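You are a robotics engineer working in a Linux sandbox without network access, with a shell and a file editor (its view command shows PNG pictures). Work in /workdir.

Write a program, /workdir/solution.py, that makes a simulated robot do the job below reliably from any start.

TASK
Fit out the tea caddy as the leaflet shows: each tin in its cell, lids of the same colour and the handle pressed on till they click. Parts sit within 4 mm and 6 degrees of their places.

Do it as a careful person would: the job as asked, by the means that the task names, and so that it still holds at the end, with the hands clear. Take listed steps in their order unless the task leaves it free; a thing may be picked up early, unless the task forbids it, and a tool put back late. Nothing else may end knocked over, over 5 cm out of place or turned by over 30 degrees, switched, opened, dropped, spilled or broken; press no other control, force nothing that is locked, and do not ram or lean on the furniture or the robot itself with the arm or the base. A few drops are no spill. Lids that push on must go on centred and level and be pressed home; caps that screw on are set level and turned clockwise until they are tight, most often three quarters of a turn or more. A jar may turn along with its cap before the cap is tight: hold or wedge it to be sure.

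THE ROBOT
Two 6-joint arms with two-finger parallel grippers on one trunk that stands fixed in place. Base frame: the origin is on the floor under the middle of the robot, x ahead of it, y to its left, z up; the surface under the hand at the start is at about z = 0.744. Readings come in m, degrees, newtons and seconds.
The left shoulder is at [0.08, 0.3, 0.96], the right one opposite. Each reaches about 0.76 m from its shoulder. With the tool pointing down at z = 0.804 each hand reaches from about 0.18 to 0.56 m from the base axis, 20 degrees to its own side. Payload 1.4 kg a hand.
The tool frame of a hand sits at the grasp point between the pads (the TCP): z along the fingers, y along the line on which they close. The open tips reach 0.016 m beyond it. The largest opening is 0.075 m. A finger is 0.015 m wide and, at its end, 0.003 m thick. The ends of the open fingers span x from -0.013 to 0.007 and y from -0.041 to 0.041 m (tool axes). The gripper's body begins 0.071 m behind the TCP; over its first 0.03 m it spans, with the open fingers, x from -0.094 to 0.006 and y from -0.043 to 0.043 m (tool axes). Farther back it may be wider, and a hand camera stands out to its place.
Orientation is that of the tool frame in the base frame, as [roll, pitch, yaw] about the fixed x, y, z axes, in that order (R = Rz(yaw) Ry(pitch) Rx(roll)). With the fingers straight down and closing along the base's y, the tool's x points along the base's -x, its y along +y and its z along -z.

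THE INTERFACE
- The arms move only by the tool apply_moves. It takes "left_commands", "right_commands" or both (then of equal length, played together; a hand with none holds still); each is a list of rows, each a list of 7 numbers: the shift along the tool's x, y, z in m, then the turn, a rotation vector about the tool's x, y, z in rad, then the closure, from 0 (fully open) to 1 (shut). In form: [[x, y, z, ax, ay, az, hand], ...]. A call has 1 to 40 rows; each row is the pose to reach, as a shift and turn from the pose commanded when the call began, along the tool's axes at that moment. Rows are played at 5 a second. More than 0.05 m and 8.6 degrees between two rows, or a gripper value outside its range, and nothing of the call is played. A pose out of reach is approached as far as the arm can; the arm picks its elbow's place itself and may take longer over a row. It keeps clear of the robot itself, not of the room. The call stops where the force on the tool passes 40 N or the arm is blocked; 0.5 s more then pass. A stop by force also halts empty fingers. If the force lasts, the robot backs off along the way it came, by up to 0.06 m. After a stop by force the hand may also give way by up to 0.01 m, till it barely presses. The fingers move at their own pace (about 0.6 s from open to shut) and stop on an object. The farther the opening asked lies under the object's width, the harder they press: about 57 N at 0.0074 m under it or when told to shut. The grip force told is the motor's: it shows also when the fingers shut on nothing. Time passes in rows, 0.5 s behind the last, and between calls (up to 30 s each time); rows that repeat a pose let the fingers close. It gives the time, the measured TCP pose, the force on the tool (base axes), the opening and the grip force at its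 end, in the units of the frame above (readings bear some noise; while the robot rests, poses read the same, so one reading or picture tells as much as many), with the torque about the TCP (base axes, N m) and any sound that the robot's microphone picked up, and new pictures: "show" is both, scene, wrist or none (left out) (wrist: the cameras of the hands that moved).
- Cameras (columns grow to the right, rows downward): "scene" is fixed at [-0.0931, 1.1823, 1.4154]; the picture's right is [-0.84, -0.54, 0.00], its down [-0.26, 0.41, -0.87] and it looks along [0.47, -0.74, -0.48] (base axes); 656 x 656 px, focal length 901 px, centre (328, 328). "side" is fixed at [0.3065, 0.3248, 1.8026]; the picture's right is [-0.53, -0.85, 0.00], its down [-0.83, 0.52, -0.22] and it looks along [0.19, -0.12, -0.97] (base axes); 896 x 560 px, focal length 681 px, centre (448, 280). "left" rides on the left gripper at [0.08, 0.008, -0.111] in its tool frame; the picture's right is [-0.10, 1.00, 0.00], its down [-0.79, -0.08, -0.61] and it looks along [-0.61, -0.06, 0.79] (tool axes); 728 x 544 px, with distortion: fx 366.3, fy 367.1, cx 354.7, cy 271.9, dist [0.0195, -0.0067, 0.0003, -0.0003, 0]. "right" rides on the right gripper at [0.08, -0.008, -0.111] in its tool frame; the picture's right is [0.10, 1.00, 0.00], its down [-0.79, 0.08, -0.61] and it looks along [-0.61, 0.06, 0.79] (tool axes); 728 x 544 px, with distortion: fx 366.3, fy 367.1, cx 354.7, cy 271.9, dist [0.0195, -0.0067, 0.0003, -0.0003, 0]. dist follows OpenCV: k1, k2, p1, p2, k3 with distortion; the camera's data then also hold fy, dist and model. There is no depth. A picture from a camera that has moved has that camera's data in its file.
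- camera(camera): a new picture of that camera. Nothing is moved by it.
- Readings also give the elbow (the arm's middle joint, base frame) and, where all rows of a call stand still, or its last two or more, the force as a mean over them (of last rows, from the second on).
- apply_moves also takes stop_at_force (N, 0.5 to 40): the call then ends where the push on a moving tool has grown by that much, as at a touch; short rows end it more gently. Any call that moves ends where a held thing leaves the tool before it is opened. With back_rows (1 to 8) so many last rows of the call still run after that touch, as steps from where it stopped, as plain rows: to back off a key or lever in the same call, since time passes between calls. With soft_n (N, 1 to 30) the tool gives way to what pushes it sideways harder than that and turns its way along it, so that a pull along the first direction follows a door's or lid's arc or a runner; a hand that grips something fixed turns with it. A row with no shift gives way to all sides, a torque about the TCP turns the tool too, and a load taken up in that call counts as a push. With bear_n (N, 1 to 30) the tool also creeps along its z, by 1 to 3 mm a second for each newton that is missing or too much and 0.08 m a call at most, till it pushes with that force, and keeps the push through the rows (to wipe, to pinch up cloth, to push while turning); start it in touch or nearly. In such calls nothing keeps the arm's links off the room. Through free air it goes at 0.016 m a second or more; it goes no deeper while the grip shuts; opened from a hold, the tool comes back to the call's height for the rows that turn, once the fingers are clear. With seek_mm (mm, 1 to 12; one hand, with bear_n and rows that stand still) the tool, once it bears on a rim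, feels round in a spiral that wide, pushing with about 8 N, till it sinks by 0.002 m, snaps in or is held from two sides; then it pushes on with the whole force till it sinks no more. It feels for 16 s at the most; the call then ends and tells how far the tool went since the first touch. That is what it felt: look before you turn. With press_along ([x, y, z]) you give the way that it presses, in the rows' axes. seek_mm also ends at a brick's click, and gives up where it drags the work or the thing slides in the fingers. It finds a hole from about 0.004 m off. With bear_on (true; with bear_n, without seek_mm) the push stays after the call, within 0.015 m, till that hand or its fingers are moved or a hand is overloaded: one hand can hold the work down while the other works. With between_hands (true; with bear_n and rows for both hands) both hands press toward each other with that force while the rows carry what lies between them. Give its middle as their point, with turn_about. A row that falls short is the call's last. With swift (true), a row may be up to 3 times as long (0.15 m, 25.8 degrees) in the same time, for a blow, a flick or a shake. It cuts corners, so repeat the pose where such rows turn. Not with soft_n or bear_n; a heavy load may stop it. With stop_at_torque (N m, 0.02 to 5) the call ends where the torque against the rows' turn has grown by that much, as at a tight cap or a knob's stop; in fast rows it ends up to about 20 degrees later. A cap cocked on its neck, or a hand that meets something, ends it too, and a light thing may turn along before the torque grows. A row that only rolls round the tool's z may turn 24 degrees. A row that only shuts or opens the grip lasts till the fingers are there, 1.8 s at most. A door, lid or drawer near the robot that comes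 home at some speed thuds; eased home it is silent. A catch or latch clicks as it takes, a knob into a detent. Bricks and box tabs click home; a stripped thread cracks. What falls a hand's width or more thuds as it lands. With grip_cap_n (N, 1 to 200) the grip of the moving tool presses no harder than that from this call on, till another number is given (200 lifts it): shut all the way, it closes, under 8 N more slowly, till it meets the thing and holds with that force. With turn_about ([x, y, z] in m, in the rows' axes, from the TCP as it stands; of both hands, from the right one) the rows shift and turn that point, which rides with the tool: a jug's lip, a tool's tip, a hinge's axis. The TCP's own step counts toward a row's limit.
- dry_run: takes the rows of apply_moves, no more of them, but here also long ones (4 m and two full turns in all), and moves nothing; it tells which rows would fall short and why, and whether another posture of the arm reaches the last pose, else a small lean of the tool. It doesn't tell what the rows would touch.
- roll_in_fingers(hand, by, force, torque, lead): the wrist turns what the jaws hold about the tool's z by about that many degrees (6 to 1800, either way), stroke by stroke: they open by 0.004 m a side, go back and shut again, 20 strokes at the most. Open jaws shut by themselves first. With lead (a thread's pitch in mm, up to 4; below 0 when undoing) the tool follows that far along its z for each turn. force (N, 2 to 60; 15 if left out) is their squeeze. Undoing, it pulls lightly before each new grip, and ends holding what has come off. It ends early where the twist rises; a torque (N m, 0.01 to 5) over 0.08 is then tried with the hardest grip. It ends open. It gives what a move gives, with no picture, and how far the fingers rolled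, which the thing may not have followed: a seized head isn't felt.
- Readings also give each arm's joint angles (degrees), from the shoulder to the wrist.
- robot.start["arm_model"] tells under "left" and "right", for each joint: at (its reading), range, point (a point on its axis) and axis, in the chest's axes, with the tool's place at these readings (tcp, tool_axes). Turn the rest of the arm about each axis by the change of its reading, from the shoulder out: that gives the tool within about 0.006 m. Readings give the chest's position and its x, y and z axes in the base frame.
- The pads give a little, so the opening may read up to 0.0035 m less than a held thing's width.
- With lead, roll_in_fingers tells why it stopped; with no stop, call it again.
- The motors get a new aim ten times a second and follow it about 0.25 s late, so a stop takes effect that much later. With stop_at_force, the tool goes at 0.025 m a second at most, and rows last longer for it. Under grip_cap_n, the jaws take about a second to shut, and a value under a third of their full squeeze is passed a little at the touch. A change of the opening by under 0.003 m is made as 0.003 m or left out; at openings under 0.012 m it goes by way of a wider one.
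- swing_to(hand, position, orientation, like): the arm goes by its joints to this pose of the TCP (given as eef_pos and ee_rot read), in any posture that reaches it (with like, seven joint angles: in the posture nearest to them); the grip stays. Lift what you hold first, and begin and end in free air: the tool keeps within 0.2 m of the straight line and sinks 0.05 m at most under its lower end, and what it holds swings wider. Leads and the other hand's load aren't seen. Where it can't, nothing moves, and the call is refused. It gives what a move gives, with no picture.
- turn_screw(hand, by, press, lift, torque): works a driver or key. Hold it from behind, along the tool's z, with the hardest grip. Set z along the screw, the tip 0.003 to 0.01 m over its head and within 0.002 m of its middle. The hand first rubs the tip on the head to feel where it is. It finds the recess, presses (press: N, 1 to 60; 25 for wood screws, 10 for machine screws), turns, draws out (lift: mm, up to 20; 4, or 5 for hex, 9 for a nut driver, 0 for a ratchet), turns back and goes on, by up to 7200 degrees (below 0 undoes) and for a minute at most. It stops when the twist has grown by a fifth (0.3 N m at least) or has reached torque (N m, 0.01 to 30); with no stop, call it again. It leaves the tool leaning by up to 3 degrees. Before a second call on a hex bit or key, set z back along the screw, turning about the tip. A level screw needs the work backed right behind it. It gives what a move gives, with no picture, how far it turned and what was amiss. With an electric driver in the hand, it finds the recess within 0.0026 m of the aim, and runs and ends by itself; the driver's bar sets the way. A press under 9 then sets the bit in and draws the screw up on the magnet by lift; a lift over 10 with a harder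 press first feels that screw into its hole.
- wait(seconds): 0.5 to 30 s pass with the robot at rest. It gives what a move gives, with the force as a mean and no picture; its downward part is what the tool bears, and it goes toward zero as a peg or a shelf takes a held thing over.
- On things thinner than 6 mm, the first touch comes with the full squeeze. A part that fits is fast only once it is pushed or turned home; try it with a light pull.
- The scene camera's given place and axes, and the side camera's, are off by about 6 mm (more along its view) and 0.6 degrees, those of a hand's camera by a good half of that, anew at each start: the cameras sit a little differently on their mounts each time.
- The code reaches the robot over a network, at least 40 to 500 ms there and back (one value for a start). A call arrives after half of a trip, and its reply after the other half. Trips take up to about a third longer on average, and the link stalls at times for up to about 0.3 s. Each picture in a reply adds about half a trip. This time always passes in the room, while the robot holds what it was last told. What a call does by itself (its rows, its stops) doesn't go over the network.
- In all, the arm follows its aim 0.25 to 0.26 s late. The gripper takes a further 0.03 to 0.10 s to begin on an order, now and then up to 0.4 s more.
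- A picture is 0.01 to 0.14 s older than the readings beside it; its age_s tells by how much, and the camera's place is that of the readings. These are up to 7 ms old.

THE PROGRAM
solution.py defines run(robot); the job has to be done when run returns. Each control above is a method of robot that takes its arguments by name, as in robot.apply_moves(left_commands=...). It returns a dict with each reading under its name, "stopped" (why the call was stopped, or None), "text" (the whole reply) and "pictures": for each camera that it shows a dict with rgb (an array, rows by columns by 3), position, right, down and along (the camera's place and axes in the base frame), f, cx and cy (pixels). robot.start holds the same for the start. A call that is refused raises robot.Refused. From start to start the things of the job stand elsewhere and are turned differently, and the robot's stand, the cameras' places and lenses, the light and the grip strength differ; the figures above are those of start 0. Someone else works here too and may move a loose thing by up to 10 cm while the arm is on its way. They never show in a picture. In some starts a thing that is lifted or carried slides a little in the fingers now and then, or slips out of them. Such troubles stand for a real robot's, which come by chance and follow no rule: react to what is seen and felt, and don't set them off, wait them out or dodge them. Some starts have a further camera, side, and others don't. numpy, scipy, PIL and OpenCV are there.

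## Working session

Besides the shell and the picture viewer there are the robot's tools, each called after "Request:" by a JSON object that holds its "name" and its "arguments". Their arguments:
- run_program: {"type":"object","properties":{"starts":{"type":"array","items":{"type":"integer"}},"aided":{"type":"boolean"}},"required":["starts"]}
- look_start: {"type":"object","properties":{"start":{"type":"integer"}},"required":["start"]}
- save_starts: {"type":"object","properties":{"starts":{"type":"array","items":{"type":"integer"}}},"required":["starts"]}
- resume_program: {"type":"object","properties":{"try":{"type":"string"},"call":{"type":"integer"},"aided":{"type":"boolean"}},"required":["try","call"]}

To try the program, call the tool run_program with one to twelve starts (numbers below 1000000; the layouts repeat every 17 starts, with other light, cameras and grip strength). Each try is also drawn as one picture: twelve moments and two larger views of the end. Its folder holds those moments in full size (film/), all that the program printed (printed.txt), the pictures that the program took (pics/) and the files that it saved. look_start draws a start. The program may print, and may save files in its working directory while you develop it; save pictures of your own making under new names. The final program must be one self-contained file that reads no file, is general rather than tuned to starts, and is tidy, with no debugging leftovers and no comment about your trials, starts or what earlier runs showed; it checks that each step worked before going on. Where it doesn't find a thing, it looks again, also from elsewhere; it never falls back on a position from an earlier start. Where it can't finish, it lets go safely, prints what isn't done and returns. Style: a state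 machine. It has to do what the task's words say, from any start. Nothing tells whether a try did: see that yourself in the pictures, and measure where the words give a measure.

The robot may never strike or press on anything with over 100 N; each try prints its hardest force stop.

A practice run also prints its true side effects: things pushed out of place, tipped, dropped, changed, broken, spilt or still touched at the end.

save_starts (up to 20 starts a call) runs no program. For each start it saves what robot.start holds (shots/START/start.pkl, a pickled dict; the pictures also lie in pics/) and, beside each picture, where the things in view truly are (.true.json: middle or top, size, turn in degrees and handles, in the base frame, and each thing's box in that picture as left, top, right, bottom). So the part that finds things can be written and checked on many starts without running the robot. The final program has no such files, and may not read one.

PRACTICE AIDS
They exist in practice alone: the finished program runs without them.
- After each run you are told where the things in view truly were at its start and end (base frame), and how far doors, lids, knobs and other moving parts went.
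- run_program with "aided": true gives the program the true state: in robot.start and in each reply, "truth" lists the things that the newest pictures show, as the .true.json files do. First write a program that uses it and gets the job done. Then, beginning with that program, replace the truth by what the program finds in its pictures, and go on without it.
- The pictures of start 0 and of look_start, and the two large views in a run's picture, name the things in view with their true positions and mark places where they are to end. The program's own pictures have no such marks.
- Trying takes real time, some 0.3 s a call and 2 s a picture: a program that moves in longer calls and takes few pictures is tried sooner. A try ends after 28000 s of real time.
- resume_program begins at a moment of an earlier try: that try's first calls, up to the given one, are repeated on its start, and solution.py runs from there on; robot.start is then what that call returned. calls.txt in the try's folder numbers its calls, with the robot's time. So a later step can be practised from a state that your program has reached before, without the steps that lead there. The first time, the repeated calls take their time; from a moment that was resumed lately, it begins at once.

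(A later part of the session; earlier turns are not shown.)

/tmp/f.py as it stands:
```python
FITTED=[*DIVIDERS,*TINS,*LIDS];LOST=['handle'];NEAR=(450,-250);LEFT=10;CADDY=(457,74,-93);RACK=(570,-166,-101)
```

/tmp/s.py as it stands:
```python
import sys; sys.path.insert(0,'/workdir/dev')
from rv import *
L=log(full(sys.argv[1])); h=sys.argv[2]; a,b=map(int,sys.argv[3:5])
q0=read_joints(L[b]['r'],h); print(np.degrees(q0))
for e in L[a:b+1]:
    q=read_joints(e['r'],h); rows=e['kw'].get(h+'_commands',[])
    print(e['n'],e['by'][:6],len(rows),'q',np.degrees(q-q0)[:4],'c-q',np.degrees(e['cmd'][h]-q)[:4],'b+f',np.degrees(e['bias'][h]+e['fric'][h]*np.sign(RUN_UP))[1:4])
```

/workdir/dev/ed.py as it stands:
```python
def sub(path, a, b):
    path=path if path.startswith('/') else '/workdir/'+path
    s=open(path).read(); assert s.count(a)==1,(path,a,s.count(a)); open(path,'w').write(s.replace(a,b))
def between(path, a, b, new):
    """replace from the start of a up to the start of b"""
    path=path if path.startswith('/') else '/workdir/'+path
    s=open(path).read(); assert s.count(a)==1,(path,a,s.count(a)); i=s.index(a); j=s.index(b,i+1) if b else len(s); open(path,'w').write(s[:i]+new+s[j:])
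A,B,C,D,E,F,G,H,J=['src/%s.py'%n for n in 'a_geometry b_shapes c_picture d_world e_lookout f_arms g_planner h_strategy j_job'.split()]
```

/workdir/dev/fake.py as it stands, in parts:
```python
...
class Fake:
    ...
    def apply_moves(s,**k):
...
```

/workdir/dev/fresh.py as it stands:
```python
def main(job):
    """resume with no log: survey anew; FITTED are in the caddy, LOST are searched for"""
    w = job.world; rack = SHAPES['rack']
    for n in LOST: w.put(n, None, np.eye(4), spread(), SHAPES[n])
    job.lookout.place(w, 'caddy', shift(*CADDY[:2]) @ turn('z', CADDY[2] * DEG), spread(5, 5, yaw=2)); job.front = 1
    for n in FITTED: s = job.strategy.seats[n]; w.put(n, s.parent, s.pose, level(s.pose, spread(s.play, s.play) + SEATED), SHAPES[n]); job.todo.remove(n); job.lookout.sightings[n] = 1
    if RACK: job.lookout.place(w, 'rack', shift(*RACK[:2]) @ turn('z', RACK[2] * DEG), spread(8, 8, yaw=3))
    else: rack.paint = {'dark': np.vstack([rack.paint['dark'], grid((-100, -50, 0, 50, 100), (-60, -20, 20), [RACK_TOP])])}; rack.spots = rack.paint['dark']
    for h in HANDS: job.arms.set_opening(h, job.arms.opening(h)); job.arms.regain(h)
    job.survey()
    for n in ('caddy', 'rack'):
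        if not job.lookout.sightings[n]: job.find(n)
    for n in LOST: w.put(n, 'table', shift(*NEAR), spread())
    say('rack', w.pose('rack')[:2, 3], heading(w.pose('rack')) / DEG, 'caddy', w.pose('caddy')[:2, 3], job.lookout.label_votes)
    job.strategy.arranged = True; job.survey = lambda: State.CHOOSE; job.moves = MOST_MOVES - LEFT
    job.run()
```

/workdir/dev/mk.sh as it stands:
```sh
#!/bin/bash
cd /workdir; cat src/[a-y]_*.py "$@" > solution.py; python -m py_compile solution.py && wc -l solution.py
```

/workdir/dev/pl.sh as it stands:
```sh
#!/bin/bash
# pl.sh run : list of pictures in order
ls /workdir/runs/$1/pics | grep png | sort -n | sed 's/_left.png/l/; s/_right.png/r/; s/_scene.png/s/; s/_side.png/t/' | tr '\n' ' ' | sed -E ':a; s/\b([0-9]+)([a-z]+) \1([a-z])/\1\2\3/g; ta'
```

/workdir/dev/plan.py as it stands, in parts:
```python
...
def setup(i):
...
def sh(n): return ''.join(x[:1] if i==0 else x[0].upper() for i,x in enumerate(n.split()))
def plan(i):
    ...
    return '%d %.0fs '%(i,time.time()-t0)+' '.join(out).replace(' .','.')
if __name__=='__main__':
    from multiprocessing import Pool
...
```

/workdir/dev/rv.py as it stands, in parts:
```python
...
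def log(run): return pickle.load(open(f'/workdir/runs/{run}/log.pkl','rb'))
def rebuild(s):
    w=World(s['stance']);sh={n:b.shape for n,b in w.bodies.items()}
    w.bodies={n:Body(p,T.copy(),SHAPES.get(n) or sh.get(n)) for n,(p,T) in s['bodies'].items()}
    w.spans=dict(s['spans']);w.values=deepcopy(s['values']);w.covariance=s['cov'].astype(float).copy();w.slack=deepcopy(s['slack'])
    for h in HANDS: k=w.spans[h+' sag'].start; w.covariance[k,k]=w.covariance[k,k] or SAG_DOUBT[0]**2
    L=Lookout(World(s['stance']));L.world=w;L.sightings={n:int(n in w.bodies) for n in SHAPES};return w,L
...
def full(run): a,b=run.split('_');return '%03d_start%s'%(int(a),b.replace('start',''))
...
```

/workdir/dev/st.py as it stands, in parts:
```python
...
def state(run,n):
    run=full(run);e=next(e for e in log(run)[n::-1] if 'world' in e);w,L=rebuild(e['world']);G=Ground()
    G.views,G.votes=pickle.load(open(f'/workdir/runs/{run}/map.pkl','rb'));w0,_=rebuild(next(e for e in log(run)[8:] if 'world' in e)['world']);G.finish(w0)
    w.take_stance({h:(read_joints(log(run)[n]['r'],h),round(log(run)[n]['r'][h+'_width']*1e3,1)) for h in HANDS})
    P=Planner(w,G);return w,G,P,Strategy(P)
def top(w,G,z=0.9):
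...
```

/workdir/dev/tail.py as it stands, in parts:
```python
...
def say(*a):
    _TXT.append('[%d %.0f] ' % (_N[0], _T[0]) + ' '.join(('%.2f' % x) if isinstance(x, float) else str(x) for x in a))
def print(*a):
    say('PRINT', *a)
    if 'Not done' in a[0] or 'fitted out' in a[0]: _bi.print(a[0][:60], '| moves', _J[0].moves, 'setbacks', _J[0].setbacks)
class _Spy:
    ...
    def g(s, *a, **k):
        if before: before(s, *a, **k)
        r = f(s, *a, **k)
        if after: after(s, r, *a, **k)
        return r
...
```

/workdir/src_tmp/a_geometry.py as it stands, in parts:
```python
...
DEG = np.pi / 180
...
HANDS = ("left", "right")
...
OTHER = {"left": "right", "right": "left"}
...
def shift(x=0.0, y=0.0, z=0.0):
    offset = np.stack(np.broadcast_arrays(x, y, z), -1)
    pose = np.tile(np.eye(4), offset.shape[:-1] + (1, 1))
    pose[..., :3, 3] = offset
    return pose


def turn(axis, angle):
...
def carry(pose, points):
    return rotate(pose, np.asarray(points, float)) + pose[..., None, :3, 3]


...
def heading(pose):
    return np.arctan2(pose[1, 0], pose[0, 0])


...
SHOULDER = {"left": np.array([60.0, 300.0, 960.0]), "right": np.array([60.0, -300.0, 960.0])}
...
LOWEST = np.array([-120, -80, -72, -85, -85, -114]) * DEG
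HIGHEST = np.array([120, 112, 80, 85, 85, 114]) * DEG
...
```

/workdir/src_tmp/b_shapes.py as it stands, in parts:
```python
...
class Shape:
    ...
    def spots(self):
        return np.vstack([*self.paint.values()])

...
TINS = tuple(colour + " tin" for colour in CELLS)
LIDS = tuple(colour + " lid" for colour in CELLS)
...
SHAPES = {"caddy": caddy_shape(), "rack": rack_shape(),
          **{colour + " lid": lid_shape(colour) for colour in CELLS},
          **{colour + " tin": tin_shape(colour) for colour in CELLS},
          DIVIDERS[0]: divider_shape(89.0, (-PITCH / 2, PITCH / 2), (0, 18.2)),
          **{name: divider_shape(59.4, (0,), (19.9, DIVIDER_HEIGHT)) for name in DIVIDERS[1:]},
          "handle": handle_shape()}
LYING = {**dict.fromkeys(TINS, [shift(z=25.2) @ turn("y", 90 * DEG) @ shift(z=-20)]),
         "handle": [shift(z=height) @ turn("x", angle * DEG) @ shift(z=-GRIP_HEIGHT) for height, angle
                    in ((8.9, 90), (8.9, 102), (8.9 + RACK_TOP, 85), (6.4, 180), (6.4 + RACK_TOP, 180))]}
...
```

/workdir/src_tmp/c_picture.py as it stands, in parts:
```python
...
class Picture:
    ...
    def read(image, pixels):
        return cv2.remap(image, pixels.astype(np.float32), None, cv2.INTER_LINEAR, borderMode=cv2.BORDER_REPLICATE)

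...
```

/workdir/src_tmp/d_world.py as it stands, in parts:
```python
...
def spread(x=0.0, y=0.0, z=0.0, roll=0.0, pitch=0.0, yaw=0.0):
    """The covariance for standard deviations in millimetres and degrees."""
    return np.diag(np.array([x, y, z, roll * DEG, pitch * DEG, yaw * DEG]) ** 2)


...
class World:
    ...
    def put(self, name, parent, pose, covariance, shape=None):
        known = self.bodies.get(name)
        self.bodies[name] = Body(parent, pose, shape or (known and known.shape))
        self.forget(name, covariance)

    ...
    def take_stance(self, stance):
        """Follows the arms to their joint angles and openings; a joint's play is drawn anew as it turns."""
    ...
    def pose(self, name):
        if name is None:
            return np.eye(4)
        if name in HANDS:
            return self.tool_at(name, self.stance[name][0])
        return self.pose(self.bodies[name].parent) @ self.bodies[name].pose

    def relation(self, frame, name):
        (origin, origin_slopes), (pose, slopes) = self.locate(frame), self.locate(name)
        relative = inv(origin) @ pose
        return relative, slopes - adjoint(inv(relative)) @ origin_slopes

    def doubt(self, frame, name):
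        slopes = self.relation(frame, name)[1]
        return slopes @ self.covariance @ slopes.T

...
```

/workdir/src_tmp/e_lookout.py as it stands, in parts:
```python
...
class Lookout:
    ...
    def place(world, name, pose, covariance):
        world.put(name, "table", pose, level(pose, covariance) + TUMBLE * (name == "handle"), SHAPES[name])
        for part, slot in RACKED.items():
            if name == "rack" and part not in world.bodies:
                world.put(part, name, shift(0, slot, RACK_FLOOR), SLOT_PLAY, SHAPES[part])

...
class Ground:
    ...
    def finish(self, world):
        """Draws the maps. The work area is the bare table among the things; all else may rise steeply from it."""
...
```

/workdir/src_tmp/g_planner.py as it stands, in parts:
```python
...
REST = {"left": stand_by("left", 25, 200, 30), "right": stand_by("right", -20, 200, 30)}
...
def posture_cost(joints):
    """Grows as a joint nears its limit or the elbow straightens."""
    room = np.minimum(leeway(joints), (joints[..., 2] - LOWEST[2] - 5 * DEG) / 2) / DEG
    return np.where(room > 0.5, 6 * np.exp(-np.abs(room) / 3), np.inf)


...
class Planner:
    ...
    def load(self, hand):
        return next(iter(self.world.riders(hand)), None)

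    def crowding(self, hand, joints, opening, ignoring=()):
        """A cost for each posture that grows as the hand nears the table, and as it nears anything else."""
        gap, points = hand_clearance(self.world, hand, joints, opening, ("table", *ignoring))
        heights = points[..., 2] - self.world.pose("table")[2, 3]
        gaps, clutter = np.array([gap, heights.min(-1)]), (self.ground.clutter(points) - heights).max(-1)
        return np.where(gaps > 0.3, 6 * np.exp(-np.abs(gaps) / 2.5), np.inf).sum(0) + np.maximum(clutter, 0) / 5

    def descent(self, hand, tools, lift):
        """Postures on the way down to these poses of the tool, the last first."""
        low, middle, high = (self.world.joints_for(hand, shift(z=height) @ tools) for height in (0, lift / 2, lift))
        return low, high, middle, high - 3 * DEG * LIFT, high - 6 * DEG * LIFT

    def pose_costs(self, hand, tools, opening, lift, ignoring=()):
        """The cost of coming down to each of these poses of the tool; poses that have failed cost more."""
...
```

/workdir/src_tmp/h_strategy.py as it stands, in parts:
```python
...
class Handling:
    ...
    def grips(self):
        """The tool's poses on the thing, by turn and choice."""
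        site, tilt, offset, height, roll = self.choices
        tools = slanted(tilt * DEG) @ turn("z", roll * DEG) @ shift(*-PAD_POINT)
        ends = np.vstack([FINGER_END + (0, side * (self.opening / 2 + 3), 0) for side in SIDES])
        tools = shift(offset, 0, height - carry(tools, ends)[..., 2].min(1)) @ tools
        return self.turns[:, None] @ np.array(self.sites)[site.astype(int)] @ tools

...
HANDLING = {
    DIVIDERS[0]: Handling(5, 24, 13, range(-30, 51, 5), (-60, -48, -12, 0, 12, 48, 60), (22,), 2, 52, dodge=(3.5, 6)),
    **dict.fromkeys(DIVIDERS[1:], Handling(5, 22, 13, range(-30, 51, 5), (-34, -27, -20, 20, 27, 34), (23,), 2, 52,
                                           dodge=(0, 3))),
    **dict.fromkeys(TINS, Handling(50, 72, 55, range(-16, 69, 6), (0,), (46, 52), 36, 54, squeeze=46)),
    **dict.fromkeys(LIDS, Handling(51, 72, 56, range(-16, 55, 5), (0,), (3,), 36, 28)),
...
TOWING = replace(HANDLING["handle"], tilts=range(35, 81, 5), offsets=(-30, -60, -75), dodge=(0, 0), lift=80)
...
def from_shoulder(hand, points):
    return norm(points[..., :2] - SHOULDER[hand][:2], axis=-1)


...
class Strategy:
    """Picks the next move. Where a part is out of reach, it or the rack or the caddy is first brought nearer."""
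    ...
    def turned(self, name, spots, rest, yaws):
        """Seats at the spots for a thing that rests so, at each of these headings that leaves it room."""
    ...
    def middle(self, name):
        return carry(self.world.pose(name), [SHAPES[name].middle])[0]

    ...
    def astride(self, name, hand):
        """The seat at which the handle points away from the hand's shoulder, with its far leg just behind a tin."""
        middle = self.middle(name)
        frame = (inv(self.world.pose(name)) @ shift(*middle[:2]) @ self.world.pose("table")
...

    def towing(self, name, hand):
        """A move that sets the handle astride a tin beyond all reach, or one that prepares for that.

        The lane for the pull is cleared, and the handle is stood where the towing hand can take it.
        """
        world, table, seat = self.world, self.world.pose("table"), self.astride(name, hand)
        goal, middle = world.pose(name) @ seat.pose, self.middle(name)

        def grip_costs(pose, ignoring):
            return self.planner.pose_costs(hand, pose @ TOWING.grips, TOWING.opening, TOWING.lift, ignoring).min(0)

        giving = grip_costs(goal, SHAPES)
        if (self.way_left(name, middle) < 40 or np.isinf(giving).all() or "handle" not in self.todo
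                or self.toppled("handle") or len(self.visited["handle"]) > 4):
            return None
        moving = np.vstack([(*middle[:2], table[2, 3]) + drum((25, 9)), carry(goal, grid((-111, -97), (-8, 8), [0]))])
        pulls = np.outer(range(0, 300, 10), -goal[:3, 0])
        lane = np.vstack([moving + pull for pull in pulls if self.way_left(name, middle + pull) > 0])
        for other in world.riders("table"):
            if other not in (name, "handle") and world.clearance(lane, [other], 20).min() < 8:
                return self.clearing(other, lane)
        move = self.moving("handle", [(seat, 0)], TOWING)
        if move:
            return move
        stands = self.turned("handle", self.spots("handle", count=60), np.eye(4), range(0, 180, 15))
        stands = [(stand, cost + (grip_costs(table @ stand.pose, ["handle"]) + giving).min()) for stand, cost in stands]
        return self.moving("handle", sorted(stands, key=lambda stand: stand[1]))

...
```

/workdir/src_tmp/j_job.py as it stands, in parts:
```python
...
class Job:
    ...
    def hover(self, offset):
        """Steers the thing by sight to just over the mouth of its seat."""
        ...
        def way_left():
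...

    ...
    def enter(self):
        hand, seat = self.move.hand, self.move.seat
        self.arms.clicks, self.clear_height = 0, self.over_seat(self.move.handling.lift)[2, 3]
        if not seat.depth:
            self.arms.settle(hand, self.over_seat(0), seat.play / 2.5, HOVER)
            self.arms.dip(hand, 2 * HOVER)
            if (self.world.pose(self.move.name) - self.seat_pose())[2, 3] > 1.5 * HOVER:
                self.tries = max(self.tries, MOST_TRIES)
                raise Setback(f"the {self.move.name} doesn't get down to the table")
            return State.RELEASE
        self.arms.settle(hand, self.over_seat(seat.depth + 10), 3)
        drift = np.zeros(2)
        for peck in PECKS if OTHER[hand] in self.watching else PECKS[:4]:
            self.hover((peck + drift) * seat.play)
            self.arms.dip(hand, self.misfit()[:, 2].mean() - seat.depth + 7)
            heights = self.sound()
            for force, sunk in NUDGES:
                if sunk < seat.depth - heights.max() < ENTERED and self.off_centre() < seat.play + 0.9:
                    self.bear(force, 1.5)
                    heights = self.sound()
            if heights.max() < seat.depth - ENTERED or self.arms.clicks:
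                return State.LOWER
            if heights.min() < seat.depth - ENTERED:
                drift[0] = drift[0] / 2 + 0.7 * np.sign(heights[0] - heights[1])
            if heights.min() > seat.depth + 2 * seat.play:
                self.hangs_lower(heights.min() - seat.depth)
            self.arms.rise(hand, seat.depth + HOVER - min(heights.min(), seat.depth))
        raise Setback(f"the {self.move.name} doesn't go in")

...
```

```bash
cd /workdir/dev; export OMP_NUM_THREADS=1; python - <<'E'
from rv import *
np.set_printoptions(precision=1,suppress=True,linewidth=200)
for run,ns in (('57_1030',(80,100,222,372,507,590,594)),('48_170',(514,625,770,795,797))):
  run=full(run)
  for n in ns:
    n=next(e['n'] for e in log(run)[n+1:] if 'world' in e);w,L=rebuild(log(run)[n]['world']);b=w.bodies['handle'];h=b.parent
    if h not in HANDS: continue
    bar=carry(b.pose,[(0,0,101)])[0];cam=inv(w.pose('caddy'))@w.pose(OTHER[h]+' camera') if OTHER[h]+' camera' in w.bodies else None
    lids=np.mean([w.relation('caddy',l)[0][:3,3] for l in LIDS],0);tins=np.mean([w.relation('caddy',l)[0][:3,3] for l in TINS],0)
    print(run,n,'bar y %.1f roll %.1f yaw %.1f'%(bar[1],b.pose[1,2]/DEG,b.pose[1,0]/DEG),'lids',lids,'tins',tins,'watch',cam[:3,3].round(),'sd',np.sqrt(np.diag(w.doubt('caddy','handle')))[:3],'caddy lean',w.pose('caddy')[:2,2]/DEG)
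E
sed -n 1,40p ../src/d_world.py | cut -c1-140
```

```text
057_start1030 85 bar y 0.0 roll -0.5 yaw 0.1 lids [-0.8 -1.9 68.2] tins [-0.4 -1.7  6.5] watch [  49. -272.  225.] sd [0.9 0.8 0.6] caddy lean [0. 0.]
057_start1030 104 bar y 0.2 roll -0.7 yaw 0.3 lids [-0.8 -2.  68.2] tins [-0.5 -1.7  6.6] watch [  49. -272.  225.] sd [0.9 0.6 0.5] caddy lean [0. 0.]
057_start1030 224 bar y 0.6 roll -0.5 yaw 0.4 lids [-0.9 -2.  68.3] tins [-0.7 -1.6  6.7] watch [  49. -272.  225.] sd [4.3 0.8 0.4] caddy lean [0. 0.]
057_start1030 374 bar y 1.4 roll -0.7 yaw 0.9 lids [-0.9 -2.  68.3] tins [-0.7 -1.6  6.8] watch [  63. -298.  232.] sd [4.3 0.8 0.4] caddy lean [0. 0.]
057_start1030 511 bar y 1.2 roll -1.7 yaw 1.1 lids [-1.  -2.  68.3] tins [-0.8 -1.6  6.8] watch [  46. -298.  256.] sd [0.8 0.7 0.5] caddy lean [0. 0.]
057_start1030 592 bar y 0.3 roll -0.1 yaw 0.3 lids [-1.  -2.  68.3] tins [-0.7 -1.6  6.8] watch [  59. -297.  261.] sd [4.3 0.8 0.5] caddy lean [0. 0.]
048_start170 516 bar y 0.1 roll -0.3 yaw 0.7 lids [-0.8 -1.8 68.1] tins [-0.8 -1.8  6.5] watch [  44. -310.  240.] sd [4.3 0.8 0.4] caddy lean [0. 0.]
048_start170 630 bar y 0.3 roll -0.6 yaw 1.1 lids [-0.8 -1.8 68.1] tins [-0.9 -1.7  6.5] watch [  40. -318.  235.] sd [6.5 1.2 4. ] caddy lean [0. 0.]
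048_start170 777 bar y 0.5 roll -0.6 yaw 1.0 lids [-0.8 -1.7 68.1] tins [-0.9 -1.7  6.6] watch [  85. -271.  228.] sd [6.6 1.3 4. ] caddy lean [0. 0.]
048_start170 797 bar y 0.0 roll 0.5 yaw 0.4 lids [-0.8 -1.8 68.2] tins [-0.9 -1.7  6.6] watch [  85. -271.  229.] sd [4.3 1.  0.5] caddy lean [0. 0.]


# ---------------------------------------------------------------- what is where

def spread(x=0.0, y=0.0, z=0.0, roll=0.0, pitch=0.0, yaw=0.0):
    """The covariance for standard deviations in millimetres and degrees."""
    return np.diag(np.array([x, y, z, roll * DEG, pitch * DEG, yaw * DEG]) ** 2)


def level(pose, covariance):
    """A covariance that is given in level axes, in those of a body with this pose."""
    axes = adjoint(inv(pose) @ shift(*pose[:3, 3]))
    return axes @ covariance @ axes.T


JOINT_OFFSET, OFFSET_DOUBT = np.array([[0, 0.26, 0, 0, 0, 0], [0.5, 0.35, 0.3, 2.5, 2, 2]]) * DEG
JOINT_SAG, SAG_DOUBT = np.array([[0, 0.35, -0.1, 2.26, 0, 0], [0.6, 0.25, 0.2, 0.45, 0, 0]]) * DEG
BACKLASH, PLAY_DOUBT = np.array([[0.18, 0.05, 0.02, 0.05, 0.08, 0.07], [0.09, 0.05, 0.05, 0.09, 0.13, 0.07]]) * DEG
BASE_PITCH, BASE_DOUBT = -0.66 * DEG, spread(3, 3, 2.5, 0.25, 0.35)
BASE_PER_WRIST_OFFSET = 245.0
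MODEL_ERROR = spread(0.12, 0.12, 0.12, 0.08, 0.08, 0.08)


@dataclass
class Body:
    parent: str
    pose: np.ndarray
    shape: Shape


@dataclass
class Match:
    """A shape fitted to a picture: its pose before the camera and how firmly the picture tells that."""
    score: float = 0.0
    share: float = 0.0
    extent: float = 0.0
    surprise: float = 0.0
    pose: np.ndarray = None
    information: np.ndarray = None
    pull: np.ndarray = None
```

```bash
cd /workdir/dev; export OMP_NUM_THREADS=1; python - <<'E'
from plan import *
import glob
ids=sorted(int(d.split('/')[-1]) for d in glob.glob('/workdir/shots/*') if d.split('/')[-1].isdigit())
for lay in (1,11):
  for i in ids:
    if i%17!=lay: continue
    w,G=setup(i);o=[]
    for n in (*TINS,*LIDS):
        if n not in w.bodies: continue
        p=w.pose(n)[:3,3];d=min(from_shoulder(h,p) for h in HANDS)
        if d>780 or p[0]<230: o.append('%s(%.0f,%.0f)d%.0f'%(sh(n),p[0],p[1],d))
    print(i,*o)
print(SHOULDER,LOWEST/DEG,HIGHEST/DEG)
E
```

```text
1
18 gT(895,63)d868 bL(205,-286)d146 oL(221,-189)d196
35 gT(1024,155)d975 oT(899,264)d840
52 gT(976,4)d963 oT(851,113)d813
69 rT(229,677)d413
86 gT(976,4)d963 oT(851,113)d813
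205 rT(229,677)d413
222 gT(976,4)d963 oT(851,113)d813
239 gT(1024,155)d975 oT(899,264)d840
256 gT(1024,155)d975 oT(899,264)d840
273 gT(976,4)d963 oT(851,113)d813
290 rT(229,677)d413
307 gT(976,4)d963 oT(851,113)d813
324 gT(976,4)d963 oT(851,113)d813
341
358 gT(976,4)d963 oT(851,113)d813
409 gT(1024,155)d975 oT(899,264)d840
426 gT(976,4)d963 oT(851,113)d813
443 gT(976,4)d963 oT(851,113)d813
11 bL(158,-219)d127 pL(208,-85)d261
28
45 bL(158,-219)d127 pL(208,-85)d261
62 bL(158,-219)d127 pL(208,-85)d261
79
96
215
232
249
266
283 bL(158,-219)d127 pL(208,-85)d261
300 bL(158,-219)d127 pL(208,-85)d261
317 bL(158,-219)d127 pL(208,-85)d261
334 bL(158,-219)d127 pL(208,-85)d261
351
368
402 bL(158,-219)d127 pL(208,-85)d261
419 bL(158,-219)d127 oL(4,-324)d61 pL(208,-85)d261
436
453
{'left': array([ 60., 300., 960.]), 'right': array([  60., -300.,  960.])} [-120.  -80.  -72.  -85.  -85. -114.] [120. 112.  80.  85.  85. 114.]
```

```bash
cd /workdir/dev; export OMP_NUM_THREADS=1; python - <<'E'
from ed import *
sub(H,'self.turned("handle", self.spots("handle", count=60), np.eye(4), range(0, 180, 15))','self.turned("handle", self.spots(name, count=90), np.eye(4), range(0, 180, 15))')
sub(J,"self.hover((peck + drift) * seat.play)","self.hover((peck * (1, 1 + self.tries / 2) + drift) * seat.play)")
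E
cat jit.py | head -20; python plan.py 1032 165 18 426
```

```text
"""planner on jittered stands, one loose thing shifted"""
import sys,traceback; sys.path.insert(0,'/workdir/dev')
import plan as PL
from plan import *
V=[0,1,69,2,36,70,3,4,5,22,6,23,7,8,42,9,43,10,27,28,12,29,13,30,14,15,16]
base=PL.setup
def setup(k):
    rng=np.random.default_rng(k);w,G=base(V[k%len(V)])
    T=shift(450,0)@shift(rng.uniform(-30,12),rng.uniform(-30,30))@turn('z',rng.uniform(-3,3)*DEG)@shift(-450,0)
    for n in w.riders('table'): w.bodies[n].pose=T@w.bodies[n].pose
    src=carry(inv(T),np.c_[G.cells,0*G.views]);G.views,G.votes=(G.at(x.reshape(G.SIZE),src) for x in (G.views,G.votes));G.finish(w)
    n=rng.choice([x for x in TINS+LIDS if x in w.bodies])
    for _ in range(100):
        p=shift(*unit(rng.normal(size=2))*rng.uniform(40,100))@w.bodies[n].pose;f=feet(n,w.pose('table')@p)
        if w.clearance(f,[o for o in w.riders('table') if o!=n],60).min()>40 and G.room(f).min()>20 and min(norm((p[:3,3]-SHOULDER[h])[:2]) for h in HANDS)<680: w.bodies[n].pose=p;break
    return w,G
PL.setup=setup
def go(k):
    try: return 'v%d '%V[k%len(V)]+sys.modules['plan'].plan(k)
    except Exception: return 'v%d %d FAIL crash '%(V[k%len(V)],k)+traceback.format_exc()[-400:]
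1032 27s [gL r19 d181] [yL l1 d128] [caddy l30 d197] [bL r29 d231] [oL r39 d171] [rack r50 d230]........ [handle r50 d602] [TOW bT l55 x-30 (3.4)]..... oL:l29(6).. [rack r50 d230]
165 27s [gL l24 d361] [yL l1 d128] [caddy l30 d171] [bL r34 d241] [oL r39 d172] [rack r45 d210]........ [handle r45 d680] [TOW bT l60 x-75 (5.1)]..... [oL~ l52 d120]. [handle r50 d117] bL:r34(6). [rack r45 d200]
18 25s [gL r1 d106] [caddy l40 d80]..... [pL l6 d77] [handle r40 d495] [TOW gT l70 x-75 (6.2)]........ [bL~ r52 d68] bL:l49(5) [handle l15 d99]..
426 32s [bT r2 d225] [gL r1 d182] [rL l24 d135] [caddy r30 d224].... [handle r15 d579] [TOW yT l65 x-30 (4.0)]. FAIL-gT.. [TOW oT l70 x-30 (4.4)]........
```

Request:
{"name": "save_starts", "arguments": {"starts": [1025,1019]}}

```text
shots/1025: start.pkl, pics/000_scene.true.json, pics/000_right.true.json, pics/000_left.true.json, pics/000_side.true.json
shots/1019: start.pkl, pics/000_scene.true.json, pics/000_right.true.json, pics/000_left.true.json, pics/000_side.true.json
```

```bash
cd /workdir/dev; export OMP_NUM_THREADS=1; cat > roll.py <<'E'
"""roll.py start tin x y yaw: offline plan in which the tin comes to lie there at its first move"""
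import sys; sys.path.insert(0,'/workdir/dev')
from plan import *
from st import top
def one(a):
    i,name,x,y,yaw=a;nm=Strategy.next_move;done=[]
    def next_move(S,todo):
        m=nm(S,todo)
        if m and m.name==name and m.seat.parent=='caddy' and not done:
            done.append(1);S.world.put(name,'table',shift(x,y)@turn('z',yaw*DEG)@shift(-15)@LYING[name][0],spread());cv2.imwrite('/tmp/top%d.png'%i,top(S.world,S.ground,.6));m=nm(S,todo)
        return m
    Strategy.next_move=next_move;r=plan(i);Strategy.next_move=nm;return r
if __name__=='__main__':
    from multiprocessing import Pool
    with Pool(2) as p:
        for r in p.imap(one,eval(sys.argv[1])): print(r,flush=True)
E
python roll.py "[(1025,'yellow tin',874,-280,-110),(1025,'yellow tin',800,-100,90)]"
```

```text
1025 41s [pL l1 d193] [caddy r50 d161] [bL r1 d120] [gL r24 d123] [yL r6 d236] [rack r40 d240].... [rT^ l68 d237]. [handle r35 d749] [TOW yT r65 x-60 (5.1)] [yT r90 d285]........... [rack r40 d240]
1025 42s [pL l1 d193] [caddy r50 d161] [bL r1 d120] [gL r24 d123] [yL r6 d236] [rack r40 d240].... [rT^ l68 d237]. [handle r35 d744] [TOW yT r60 x-30 (3.5)] [yT r80 d291]........... [rack r40 d240]
```

```bash
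cd /workdir; grep -n swing_to runs/051_start1025/calls.txt | awk '{print $1,$2}' | sed 's/.*://' | tr '\n' ';'; python - <<'E'
import json
for n in (385,389): print(json.load(open('/workdir/runs/051_start1025/pics/%d_right.json'%n)).keys())
E
dev/pl.sh 051_start1025 | tr ' ' '\n' | sed -n '64,80p' | tr '\n' ' '; sed -n 338,362p runs/051_start1025/calls.txt | tr '\n' ';'
```

```text
10 33.4;26 66.6;43 109.4;67 165.1;83 196.1;101 241.0;117 275.6;140 326.8;152 348.7;200 452.8;249 564.0;292 662.5;322 724.0;331 746.7;341 785.0;358 823.6;386 887.7;414 950.5;442 1014.8;470 1078.6;497 1141.0;522 1196.1;548 1258.2;574 1319.7;598 1377.9;632 1456.8;dict_keys(['position', 'right', 'down', 'along', 'f', 'cx', 'cy', 'fy', 'dist', 'model', 'age_s'])
dict_keys(['position', 'right', 'down', 'along', 'f', 'cx', 'cy', 'fy', 'dist', 'model', 'age_s'])
354l 357l 359l 361l 363l 365l 370lr 373l 385lrs 387lrs 389lrs 393l 400l 408lr 411l 420l 423l 338 776.5 s apply_moves;339 777.4 s apply_moves;340 784.2 s apply_moves;341 785.0 s swing_to;342 790.0 s apply_moves;343 790.7 s apply_moves;344 794.6 s apply_moves;345 796.3 s apply_moves;346 800.1 s apply_moves;347 801.7 s apply_moves;348 803.6 s apply_moves;349 808.0 s apply_moves;350 808.8 s apply_moves;351 811.6 s apply_moves;352 814.3 s apply_moves;353 816.3 s apply_moves;354 817.5 s apply_moves;355 819.0 s apply_moves;356 821.0 s apply_moves;357 821.8 s apply_moves;358 823.6 s swing_to;359 827.2 s apply_moves;360 827.9 s apply_moves;361 831.1 s apply_moves;362 833.9 s apply_moves;
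```

```bash
cd /workdir; python - <<'E'
s=open('dev/fresh.py').read()
s=s.replace("    job.lookout.place(w, 'caddy'","    CADDY = next((t['centre'][0] * 1e3, t['centre'][1] * 1e3, t['yaw']) for t in job.robot.apply_moves(right_commands=[[0, 0, 0, 0, 0, 0, 0.9]], show='both')['truth'] if t['name'] == 'tea caddy')\n    job.lookout.place(w, 'caddy'")
s=s.replace("    job.strategy.arranged = True;","    if job.lookout.label_votes < 0: say('FRONT WRONG')\n    job.todo = [n for n in job.todo if n in TODO]; job.strategy.arranged = True;")
open('dev/fresh.py','w').write(s)
E
echo "FITTED=[*DIVIDERS,'green tin'];LOST=['yellow tin'];NEAR=(800,-250);LEFT=9;RACK=None;TODO=['yellow tin','handle']" > /tmp/f.py; dev/mk.sh dev/tail.py /tmp/f.py dev/fresh.py; python -c "
import json;print([t for t in json.load(open('shots/1025/pics/000_scene.true.json'))['things'] if 'caddy' in t['name']])" 2>&1 | tail -1 | cut -c1-300
```

```text
2587 solution.py
[{'name': 'tea caddy', 'centre': [0.608, -0.029, 0.76], 'size': [0.21, 0.129, 0.044], 'yaw': -78.0, 'tilt': 0, 'foot_top_z': [0.738, 0.782], 'box': [362, 322, 444, 381]}]
```

Request:
{"name": "resume_program", "arguments": {"try": "051_start1025", "call": 339, "aided": true}}

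```text
start 1025: the program ran to its end; ended at 912 s after 54 calls; force stops 0; side effects: none; picture: runs/059_start1025/film.png
truly, at the start (base frame, m): tea caddy middle [0.608, -0.029, 0.76], turned -78.0 degrees; long divider middle [0.751, -0.257, 0.762], turned -88.0 degrees; short divider middle [0.671, -0.26, 0.762], turned -88.0 degrees; short divider middle [0.711, -0.258, 0.762], turned -88.0 degrees; green tea tin middle [0.425, 0.292, 0.774], turned -79.0 degrees; red tea tin middle [0.77, 0.048, 0.774], turned -108.0 degrees; yellow tea tin middle [0.652, 0.154, 0.774], turned 66.0 degrees; blue tea tin middle [0.779, 0.262, 0.774], turned -120.0 degrees; orange tea tin middle [0.496, 0.13, 0.774], turned 52.0 degrees; purple tea tin middle [0.662, 0.318, 0.774], turned -115.0 degrees; green tin lid middle [0.567, -0.203, 0.745], turned -137.0 degrees; red tin lid middle [0.363, 0.066, 0.745], turned -95.0 degrees; yellow tin lid middle [0.583, -0.344, 0.745], turned 114.0 degrees; blue tin lid middle [0.461, -0.185, 0.745], turned -158.0 degrees; orange tin lid middle [0.602, -0.451, 0.745], turned -19.0 degrees; purple tin lid middle [0.459, 0.003, 0.745], turned -156.0 degrees
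truly, at the end (base frame, m): tea caddy middle [0.461, -0.01, 0.76], turned -90.0 degrees; long divider middle [0.461, -0.011, 0.763], turned -90.0 degrees; short divider middle [0.461, 0.019, 0.763], turned 180.0 degrees; short divider middle [0.461, -0.04, 0.763], turned 180.0 degrees; green tea tin middle [0.489, 0.049, 0.78], turned 61.0 degrees; red tea tin middle [0.77, 0.048, 0.774], turned -108.0 degrees; yellow tea tin middle [0.874, -0.28, 0.763], turned 155.0 degrees; blue tea tin middle [0.779, 0.262, 0.774], turned -120.0 degrees; orange tea tin middle [0.509, 0.2, 0.774], turned -127.0 degrees; purple tea tin middle [0.662, 0.318, 0.774], turned -115.0 degrees; green tin lid middle [0.591, -0.087, 0.745], turned -137.0 degrees; red tin lid middle [0.363, 0.066, 0.745], turned -95.0 degrees; yellow tin lid middle [0.53, -0.428, 0.745], turned -56.0 degrees; blue tin lid middle [0.341, 0.24, 0.745], turned -178.0 degrees; orange tin lid middle [0.602, -0.451, 0.745], turned -19.0 degrees; purple tin lid middle [0.409, 0.18, 0.745], turned -136.0 degrees
Not done: yellow tin | moves 65 setbacks 0
```

```bash
cd /workdir; d=$(ls -d runs/*_start1025 | tail -1); echo $d; grep -v "  go\|  settle\|  dip\|  push\|  fing" $d/log.txt | cut -c1-130 | head -90
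```

```text
runs/059_start1025
[3 780] SURVEY
[3 780]   look slr ca grL yeL blL orL puL grT reT blT orT puT loD fiSD seSD 14 
[5 788]   look lr ca grL reL yeL blL orL puL grT blT orT puT loD fiSD seSD 14 
[7 793]   look lr ca ra grL reL yeL blL orL puL grT reT blT orT puT 13 
[9 798]   look lr ca ra grL reL blL puL grT reT orT loD fiSD seSD ha 13 
[11 802]   look lr ca ra grL reL yeL blL orL puL grT reT blT orT puT seSD ha 15 
[11 802] rack [ 528.6 -262.9] -87.20 caddy [460.8  -9.9] 3.00
[11 802] SEARCH
[14 812]   look rls ca ra grL reL yeL blL orL puL reT yeT blT orT puT loD seSD ha 16 
[14 812] == MOVE handle right -> caddy cost 2.0 tilt 20 from [ 569. -261.] to [461. -10.]
[14 812] REACH
[17 824]   look r ca ra ha 6 
[17 824] GRIP
[21 834] LIFT
[22 836] CARRY
[25 846]   look lr ca ra ha 16 [-1.6  2.9 27.7 -1.6  2.6 25.9] lean [ 0.5 -0.6]
[26 848]   look lrs ca ra ha 18 [-1.6  2.8 27.7 -1.6  2.7 25.9] lean [ 0.5 -0.5]
[26 848] ENTER
[31 860]   look lr ca ra ha 16 [ 0.5 -0.3 24.9  0.5 -0.5 25. ] lean [-0.   0.3]
[39 879]   look lr ca ra ha 16 [ 1.9 -2.2 25.7  1.9 -2.4 27.2] lean [-0.4  0.9]
[41 883]   look lr ca ra ha 16 [ 1.2 -1.1 25.1  1.2 -1.4 25.6] lean [-0.1  0.5]
[43 886]   look lr ca ra ha 17 [ 0.1  0.4 17.3  0.1 -0.1 16.2] lean [ 0.3 -0.1]
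[43 886] LOWER
[45 890]   look lr ca ra ha 18 [-0.4  0.2  3.2 -0.4 -0.3  2. ] lean [0.3 0. ]
[45 890] PRESS
[47 896] REPLY None ['heard: snap']
[47 896] RELEASE
[50 902] CHECK
[51 903]   look rl ca ra ha 17 [ 0.2 -0.4  1.   0.2  0.1  0.9] lean [0.  0.2]
[51 903] FINISH
[54 912]   look lrs ca ra grL reL yeL blL orL puL reT yeT blT orT puT loD seSD ha 16 
[54 912] PRINT Not done: yellow tin
```

```bash
cd /workdir/dev; export OMP_NUM_THREADS=1; python - <<'E'
from st import *
np.set_printoptions(precision=1,suppress=True,linewidth=200)
w,G,P,S=state('59_1025',17);n='yellow tin';S.todo=[n,'handle'];w.take_stance({h:(REST[h],8) for h in HANDS})
print(S.middle(n),w.pose(n)[:3,2],S.way_left(n,S.middle(n)))
for f in ('best_move','clearing'):
    def mk(f,g):
        def spy(name,seats,*a,**k):
            r=g(name,seats,*a,**k);print(f,name,len(seats),len(seats) and seats[0][1],r and (r.hand,r.cost));return r
        return spy
    setattr(S,f,mk(f,getattr(S,f)))
goal=w.pose(n)@S.astride(n,'right').pose
print(P.pose_costs('right',goal@TOWING.grips,40,80,SHAPES).min(0).reshape(-1,3).T)
print(S.towing(n,'right') is None)
cv2.imwrite('/workdir/v/a.png',top(w,G,.8))
E
```

```text
[ 874.8 -280.3  763. ] [-0.4 -0.9  0. ] 225.0512211786205
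[[inf inf inf inf inf inf inf 2.9 0.2 0. ]
 [inf inf inf inf inf inf 0.2 0.  0.  0. ]
 [inf inf inf inf inf 0.4 0.  0.  0.  0. ]]
best_move handle 1 0 None
best_move handle 1 0 None
best_move handle 331 1.7714957043511061 None
best_move handle 331 1.7714957043511061 None
True
```

View /workdir/v/a.png

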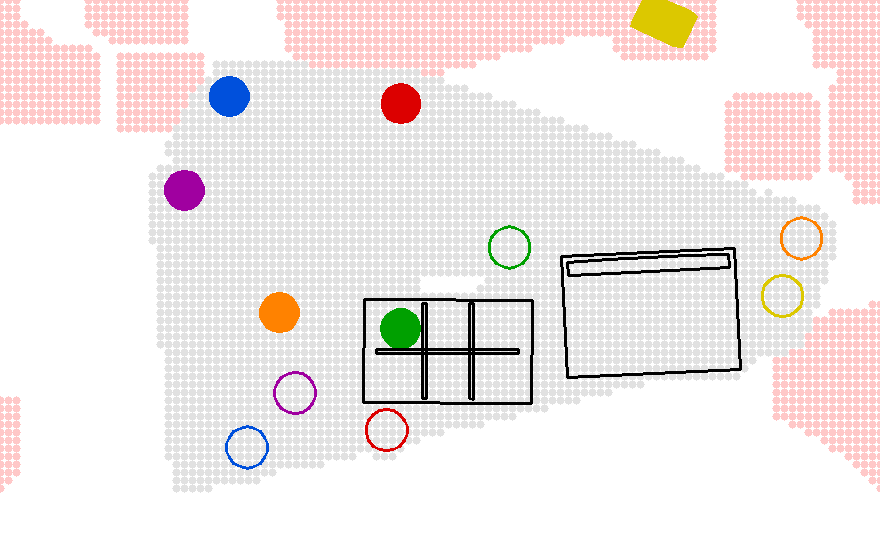

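```bash
cd /workdir; sed -n 222,251p src/e_lookout.py; python - <<'E'
s=open('dev/fresh.py').read()
s=s.replace("    if job.lookout.label_votes < 0","    b = w.bodies['rack']; p = b.pose; b.pose = p @ shift(y=SLID); job.ground.finish(w); b.pose = p\n    if job.lookout.label_votes < 0")
open('dev/fresh.py','w').write(s)
E
echo "SLID=225;FITTED=[*DIVIDERS,'green tin'];LOST=['yellow tin'];NEAR=(800,-250);LEFT=9;RACK=None;TODO=['yellow tin','handle']" > /tmp/f.py; dev/mk.sh dev/tail.py /tmp/f.py dev/fresh.py; cd dev;  OMP_NUM_THREADS=1 python - <<'E'
from st import *
w,G,P,S=state('59_1025',17);n='yellow tin';S.todo=[n,'handle'];w.take_stance({h:(REST[h],8) for h in HANDS})
b = w.bodies['rack']; p = b.pose; b.pose = p @ shift(y=225); G.finish(w); b.pose = p
m=S.towing(n,'right');print(m.hand,m.cost,m.seat.pose[:2,3],heading(m.seat.pose)/DEG)
E
```

```text
    def finish(self, world):
        """Draws the maps. The work area is the bare table among the things; all else may rise steeply from it."""
        corners = [carry(world.pose(name), SHAPES[name].solids[0]) for name in ON_TABLE if name in world.bodies]
        planes = ConvexHull(np.vstack([*corners, *SHOULDER.values()])[:, :2]).equations
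        among = (self.cells @ planes[:, :2].T + planes[:, 2] < 20).all(1).reshape(self.SIZE)
        far = np.all([norm(self.cells - SHOULDER[hand][:2], axis=1) > 380 for hand in HANDS], 0).reshape(self.SIZE)
        bare = ((self.votes > 0.35 * self.views) & (self.votes > 1)).reshape(self.SIZE)
        bare = cv2.medianBlur(bare.astype(np.uint8), 3)
        taken = (bare == 0) & (np.maximum.accumulate(bare) & (self.views > 1).reshape(self.SIZE) | far & ~among)
        taken = cv2.morphologyEx(taken, cv2.MORPH_OPEN, np.ones((3, 3)))
        self.reaches, beyond = (self.STEP * cv2.distanceTransform(area, cv2.DIST_L2, 3)
                                for area in (bare & among, 1 - (bare & among)))
        self.risks = np.where(bare, 0.3 * ~among, 1)
        self.heights = cv2.dilate(taken, np.ones((7, 7))) * np.minimum(40 * taken + 1.6 * beyond, 270)

    def at(self, image, points):
        cell = np.clip(np.round((points[..., :2] - self.CORNER) / self.STEP), 0, np.subtract(self.SIZE, 1))
        return image[tuple(np.moveaxis(cell.astype(int), -1, 0))]

    def room(self, points):
        """How far the bare table reaches around each point."""
        return self.at(self.reaches, points)

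    def risk(self, points):
        """How likely it is that there is no bare table at each point."""
        return self.at(self.risks, points)

    def clutter(self, points):
        """The likely height of whatever else stands at each point."""
        return self.at(self.heights, points)
2588 solution.pyTraceback (most recent call last):
  File "<stdin>", line 4, in <module>
AttributeError: 'NoneType' object has no attribute 'hand'
```

```bash
cd /workdir/dev;  OMP_NUM_THREADS=1 python - <<'E'
from st import *
w,G,P,S=state('59_1025',17);n='yellow tin';S.todo=[n,'handle'];w.take_stance({h:(REST[h],8) for h in HANDS})
b = w.bodies['rack']; p = b.pose; b.pose = p @ shift(y=225); G.finish(w); b.pose = p
T=w.pose('table');goal=w.pose(n)@S.astride(n,'right').pose
giv=P.pose_costs('right',goal@TOWING.grips,40,80,SHAPES).min(0)
sp=S.spots(n,count=90);st=S.turned('handle',sp,np.eye(4),range(0,180,15));ps=T@np.array([s.pose for s,_ in st])[:,None,None]
c=(P.pose_costs('right',ps@TOWING.grips,40,80,['handle'])+giv).min((-1,-2))
H=HANDLING['handle'];tk=P.pose_costs('right',w.pose('handle')@H.takes,40,34,[]).min(0);print(tk.reshape(-1,5).min(1).round(1))
for k in np.where(np.isfinite(c))[0][::3]: print(ps[k,0,0,:2,3].round(),round(heading(ps[k,0,0])/DEG),c[k].round(1),(P.pose_costs('right',ps[k,0,0]@H.grips,36,34,['handle']).min(0)+tk).min().round(1),end='; ')
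im=top(w,G,.7)
for s,c in sp: cv2.circle(im,(int((550-s.pose[1,3])*.7),int((900-s.pose[0,3])*.7)),3,(0,0,255),-1)
cv2.imwrite('/workdir/v/a.png',im)
E
```

```text
[1.8 1.1 0.8 0.7 0.7 0.7 0.9 1.2 1.3 1.1 1.  1.  1.2 1.6 2.8 inf inf]
[ 650. -310.] -115 1.4 inf; [ 650. -350.] 35 0.0 inf; [ 650. -150.] -100 1.5 inf; [ 680. -290.] 50 0.0 inf; [ 680. -250.] -40 0.4 inf; [ 680. -330.] 50 0.0 inf; [590. 160.] 5 0.0 inf; [590. 120.] -100 0.4 inf; [ 680. -210.] -40 0.4 inf; [610. 190.] -115 0.4 inf; [610. 190.] 35 0.4 inf; [590. 250.] -100 1.6 inf; [620. 140.] -100 0.1 inf; [620. 140.] 50 0.4 inf; [ 680. -170.] -115 0.0 inf; [620. 100.] -100 0.0 inf; [430. 270.] 50 0.0 inf; [640. 170.] 5 0.2 inf; [620.  60.] -115 0.4 inf; [ 670. -120.] -115 0.0 inf; [ 710. -270.] -55 1.0 inf; [ 710. -270.] -10 0.0 inf; [ 710. -270.] 35 0.0 inf; [ 710. -310.] -40 0.0 inf; [ 710. -310.] 5 0.0 inf; [ 710. -310.] 50 0.0 inf; [650. 120.] -10 0.9 inf; [650. 120.] 35 0.4 inf; [580. 210.] -100 1.2 inf; [ 710. -230.] -40 0.4 inf; [ 710. -230.] 5 0.0 inf; [ 710. -230.] 50 0.0 inf; [ 710. -350.] 20 0.0 inf; [550. 140.] -10 0.0 inf; [650.  80.] -115 0.1 inf; [650.  80.] 20 0.4 inf; [ 710. -190.] -115 0.3 inf; [ 710. -190.] -10 0.1 inf; [ 710. -190.] 35 0.0 inf; [670. 150.] 5 0.1 inf; [ 700. -140.] 5 0.0 inf; [ 700. -140.] 50 0.0 inf; [520. 270.] 35 0.0 inf; [670. -80.] 35 0.0 inf; [650.  40.] -100 0.2 inf; [650.  40.] 50 0.4 inf; [660. -40.] -10 0.4 inf; [ 700. -100.] -115 0.0 inf; [ 700. -100.] 35 0.0 inf; [680. 100.] 5 1.9 inf; [480. 260.] 5 0.2 inf; [ 740. -290.] -40 0.0 inf; [ 740. -290.] 35 0.0 inf; [660.   0.] -10 0.6 inf; [ 740. -250.] -40 0.0 inf; [ 740. -250.] 20 0.0 inf; [700. 130.] -115 0.5 inf; [550. 250.] -85 2.8 inf; [680.  60.] -100 1.0 inf; [680.  60.] 50 0.4 inf; [ 730. -160.] -25 0.4 inf;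 [ 730. -160.] 20 0.0 inf; [ 740. -210.] -40 0.1 inf; [ 740. -210.] 5 0.0 inf; [ 740. -210.] 50 0.0 inf; [ 730. -120.] -25 0.2 inf; [ 730. -120.] 20 0.0 inf; [690. -20.] -115 0.0 inf; [690.  20.] 50 0.0 inf; [730. -80.] 5 0.4 inf; [730. -80.] 50 0.0 inf; [ 770. -270.] 50 0.5 inf; [ 760. -180.] -10 0.4 inf; [ 760. -180.] 35 0.0 inf; [ 770. -230.] 35 0.0 inf; [740. 150.] 35 0.3 inf; [ 760. -140.] -10 0.4 inf; [ 760. -140.] 35 0.0 inf; [720. 100.] 35 0.3 inf; [730. -40.] 5 0.4 inf; 
```

View /workdir/v/a.png

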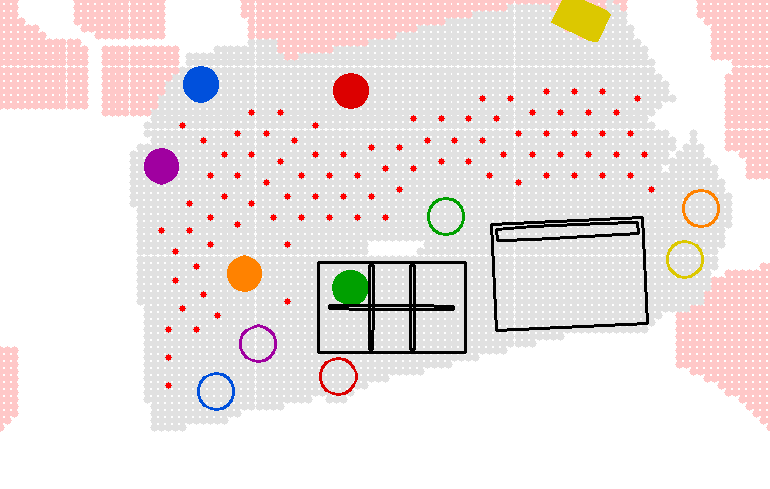

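```bash
cd /workdir/dev; OMP_NUM_THREADS=1 python - <<'E'
from st import *
np.set_printoptions(precision=1,suppress=True,linewidth=200)
w,G,P,S=state('59_1025',17);n='yellow tin';S.todo=[n,'handle'];w.take_stance({h:(REST[h],8) for h in HANDS})
b = w.bodies['rack']; p = b.pose; b.pose = p @ shift(y=225); G.finish(w); b.pose = p
T=w.pose('table');H=HANDLING['handle']
q=T@shift(680,-250)@turn('z',-10*DEG)
print(P.pose_costs('right',q@H.grips,36,34,['handle']).min(0).reshape(-1,5).T)
print(P.pose_costs('right',w.pose('handle')@H.takes,40,34,[]).min(0).reshape(-1,5).T)
for j in P.descent('right',q@H.grips[0,72],34): print(j/DEG,posture_cost(j),P.crowding('right',j[None],36,['handle']))
print({k:v/DEG for k,v in w.values.items() if 'offset' in k})
E
```

```text
[[inf inf inf inf inf inf inf inf inf inf inf inf inf 0.1 0.  0.  0. ]
 [inf inf inf inf inf inf inf inf inf inf inf inf inf 0.7 0.  0.  0. ]
 [inf inf inf inf inf inf inf inf inf inf inf inf inf inf 0.2 0.  0. ]
 [inf inf inf inf inf inf inf inf inf inf inf inf inf inf 3.6 0.1 0. ]
 [inf inf inf inf inf inf inf inf inf inf inf inf inf inf inf 0.7 0. ]]
[[1.8 1.1 0.8 0.7 0.7 0.7 0.9 1.2 1.6 2.3 4.2 inf inf inf inf inf inf]
 [inf 2.6 1.6 1.2 1.  0.9 1.  1.2 1.4 1.7 2.5 4.5 inf inf inf inf inf]
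 [inf inf 3.6 2.1 1.5 1.2 1.1 1.2 1.3 1.4 1.7 2.5 4.2 inf inf inf inf]
 [inf inf inf 4.6 2.6 1.7 1.3 1.2 1.3 1.2 1.2 1.5 2.1 3.6 inf inf inf]
 [inf inf inf inf inf 2.7 1.7 1.4 1.3 1.1 1.  1.  1.2 1.6 2.8 inf inf]]
[  6.6  61.3 -40.6  30.4  10.8  13.9] 0.07365590978087486 [0.]
[  6.6  60.5 -46.9  37.5  10.8  13.9] 0.20959549992382065 [0.]
[  6.6  60.7 -43.4  33.8  10.8  13.9] 0.11689624970846196 [0.]
[  6.6  57.5 -46.9  37.5  10.8  13.9] 0.20959549992382065 [0.]
[  6.6  54.5 -46.9  37.5  10.8  13.9] 0.20959549992382065 [0.]
{'left offset': array([-0.3,  0.4,  0. ,  0.1, -0.8,  0.4]), 'right offset': array([-0.1,  0. ,  0. , -0.2, -0.2, -0.9])}
```

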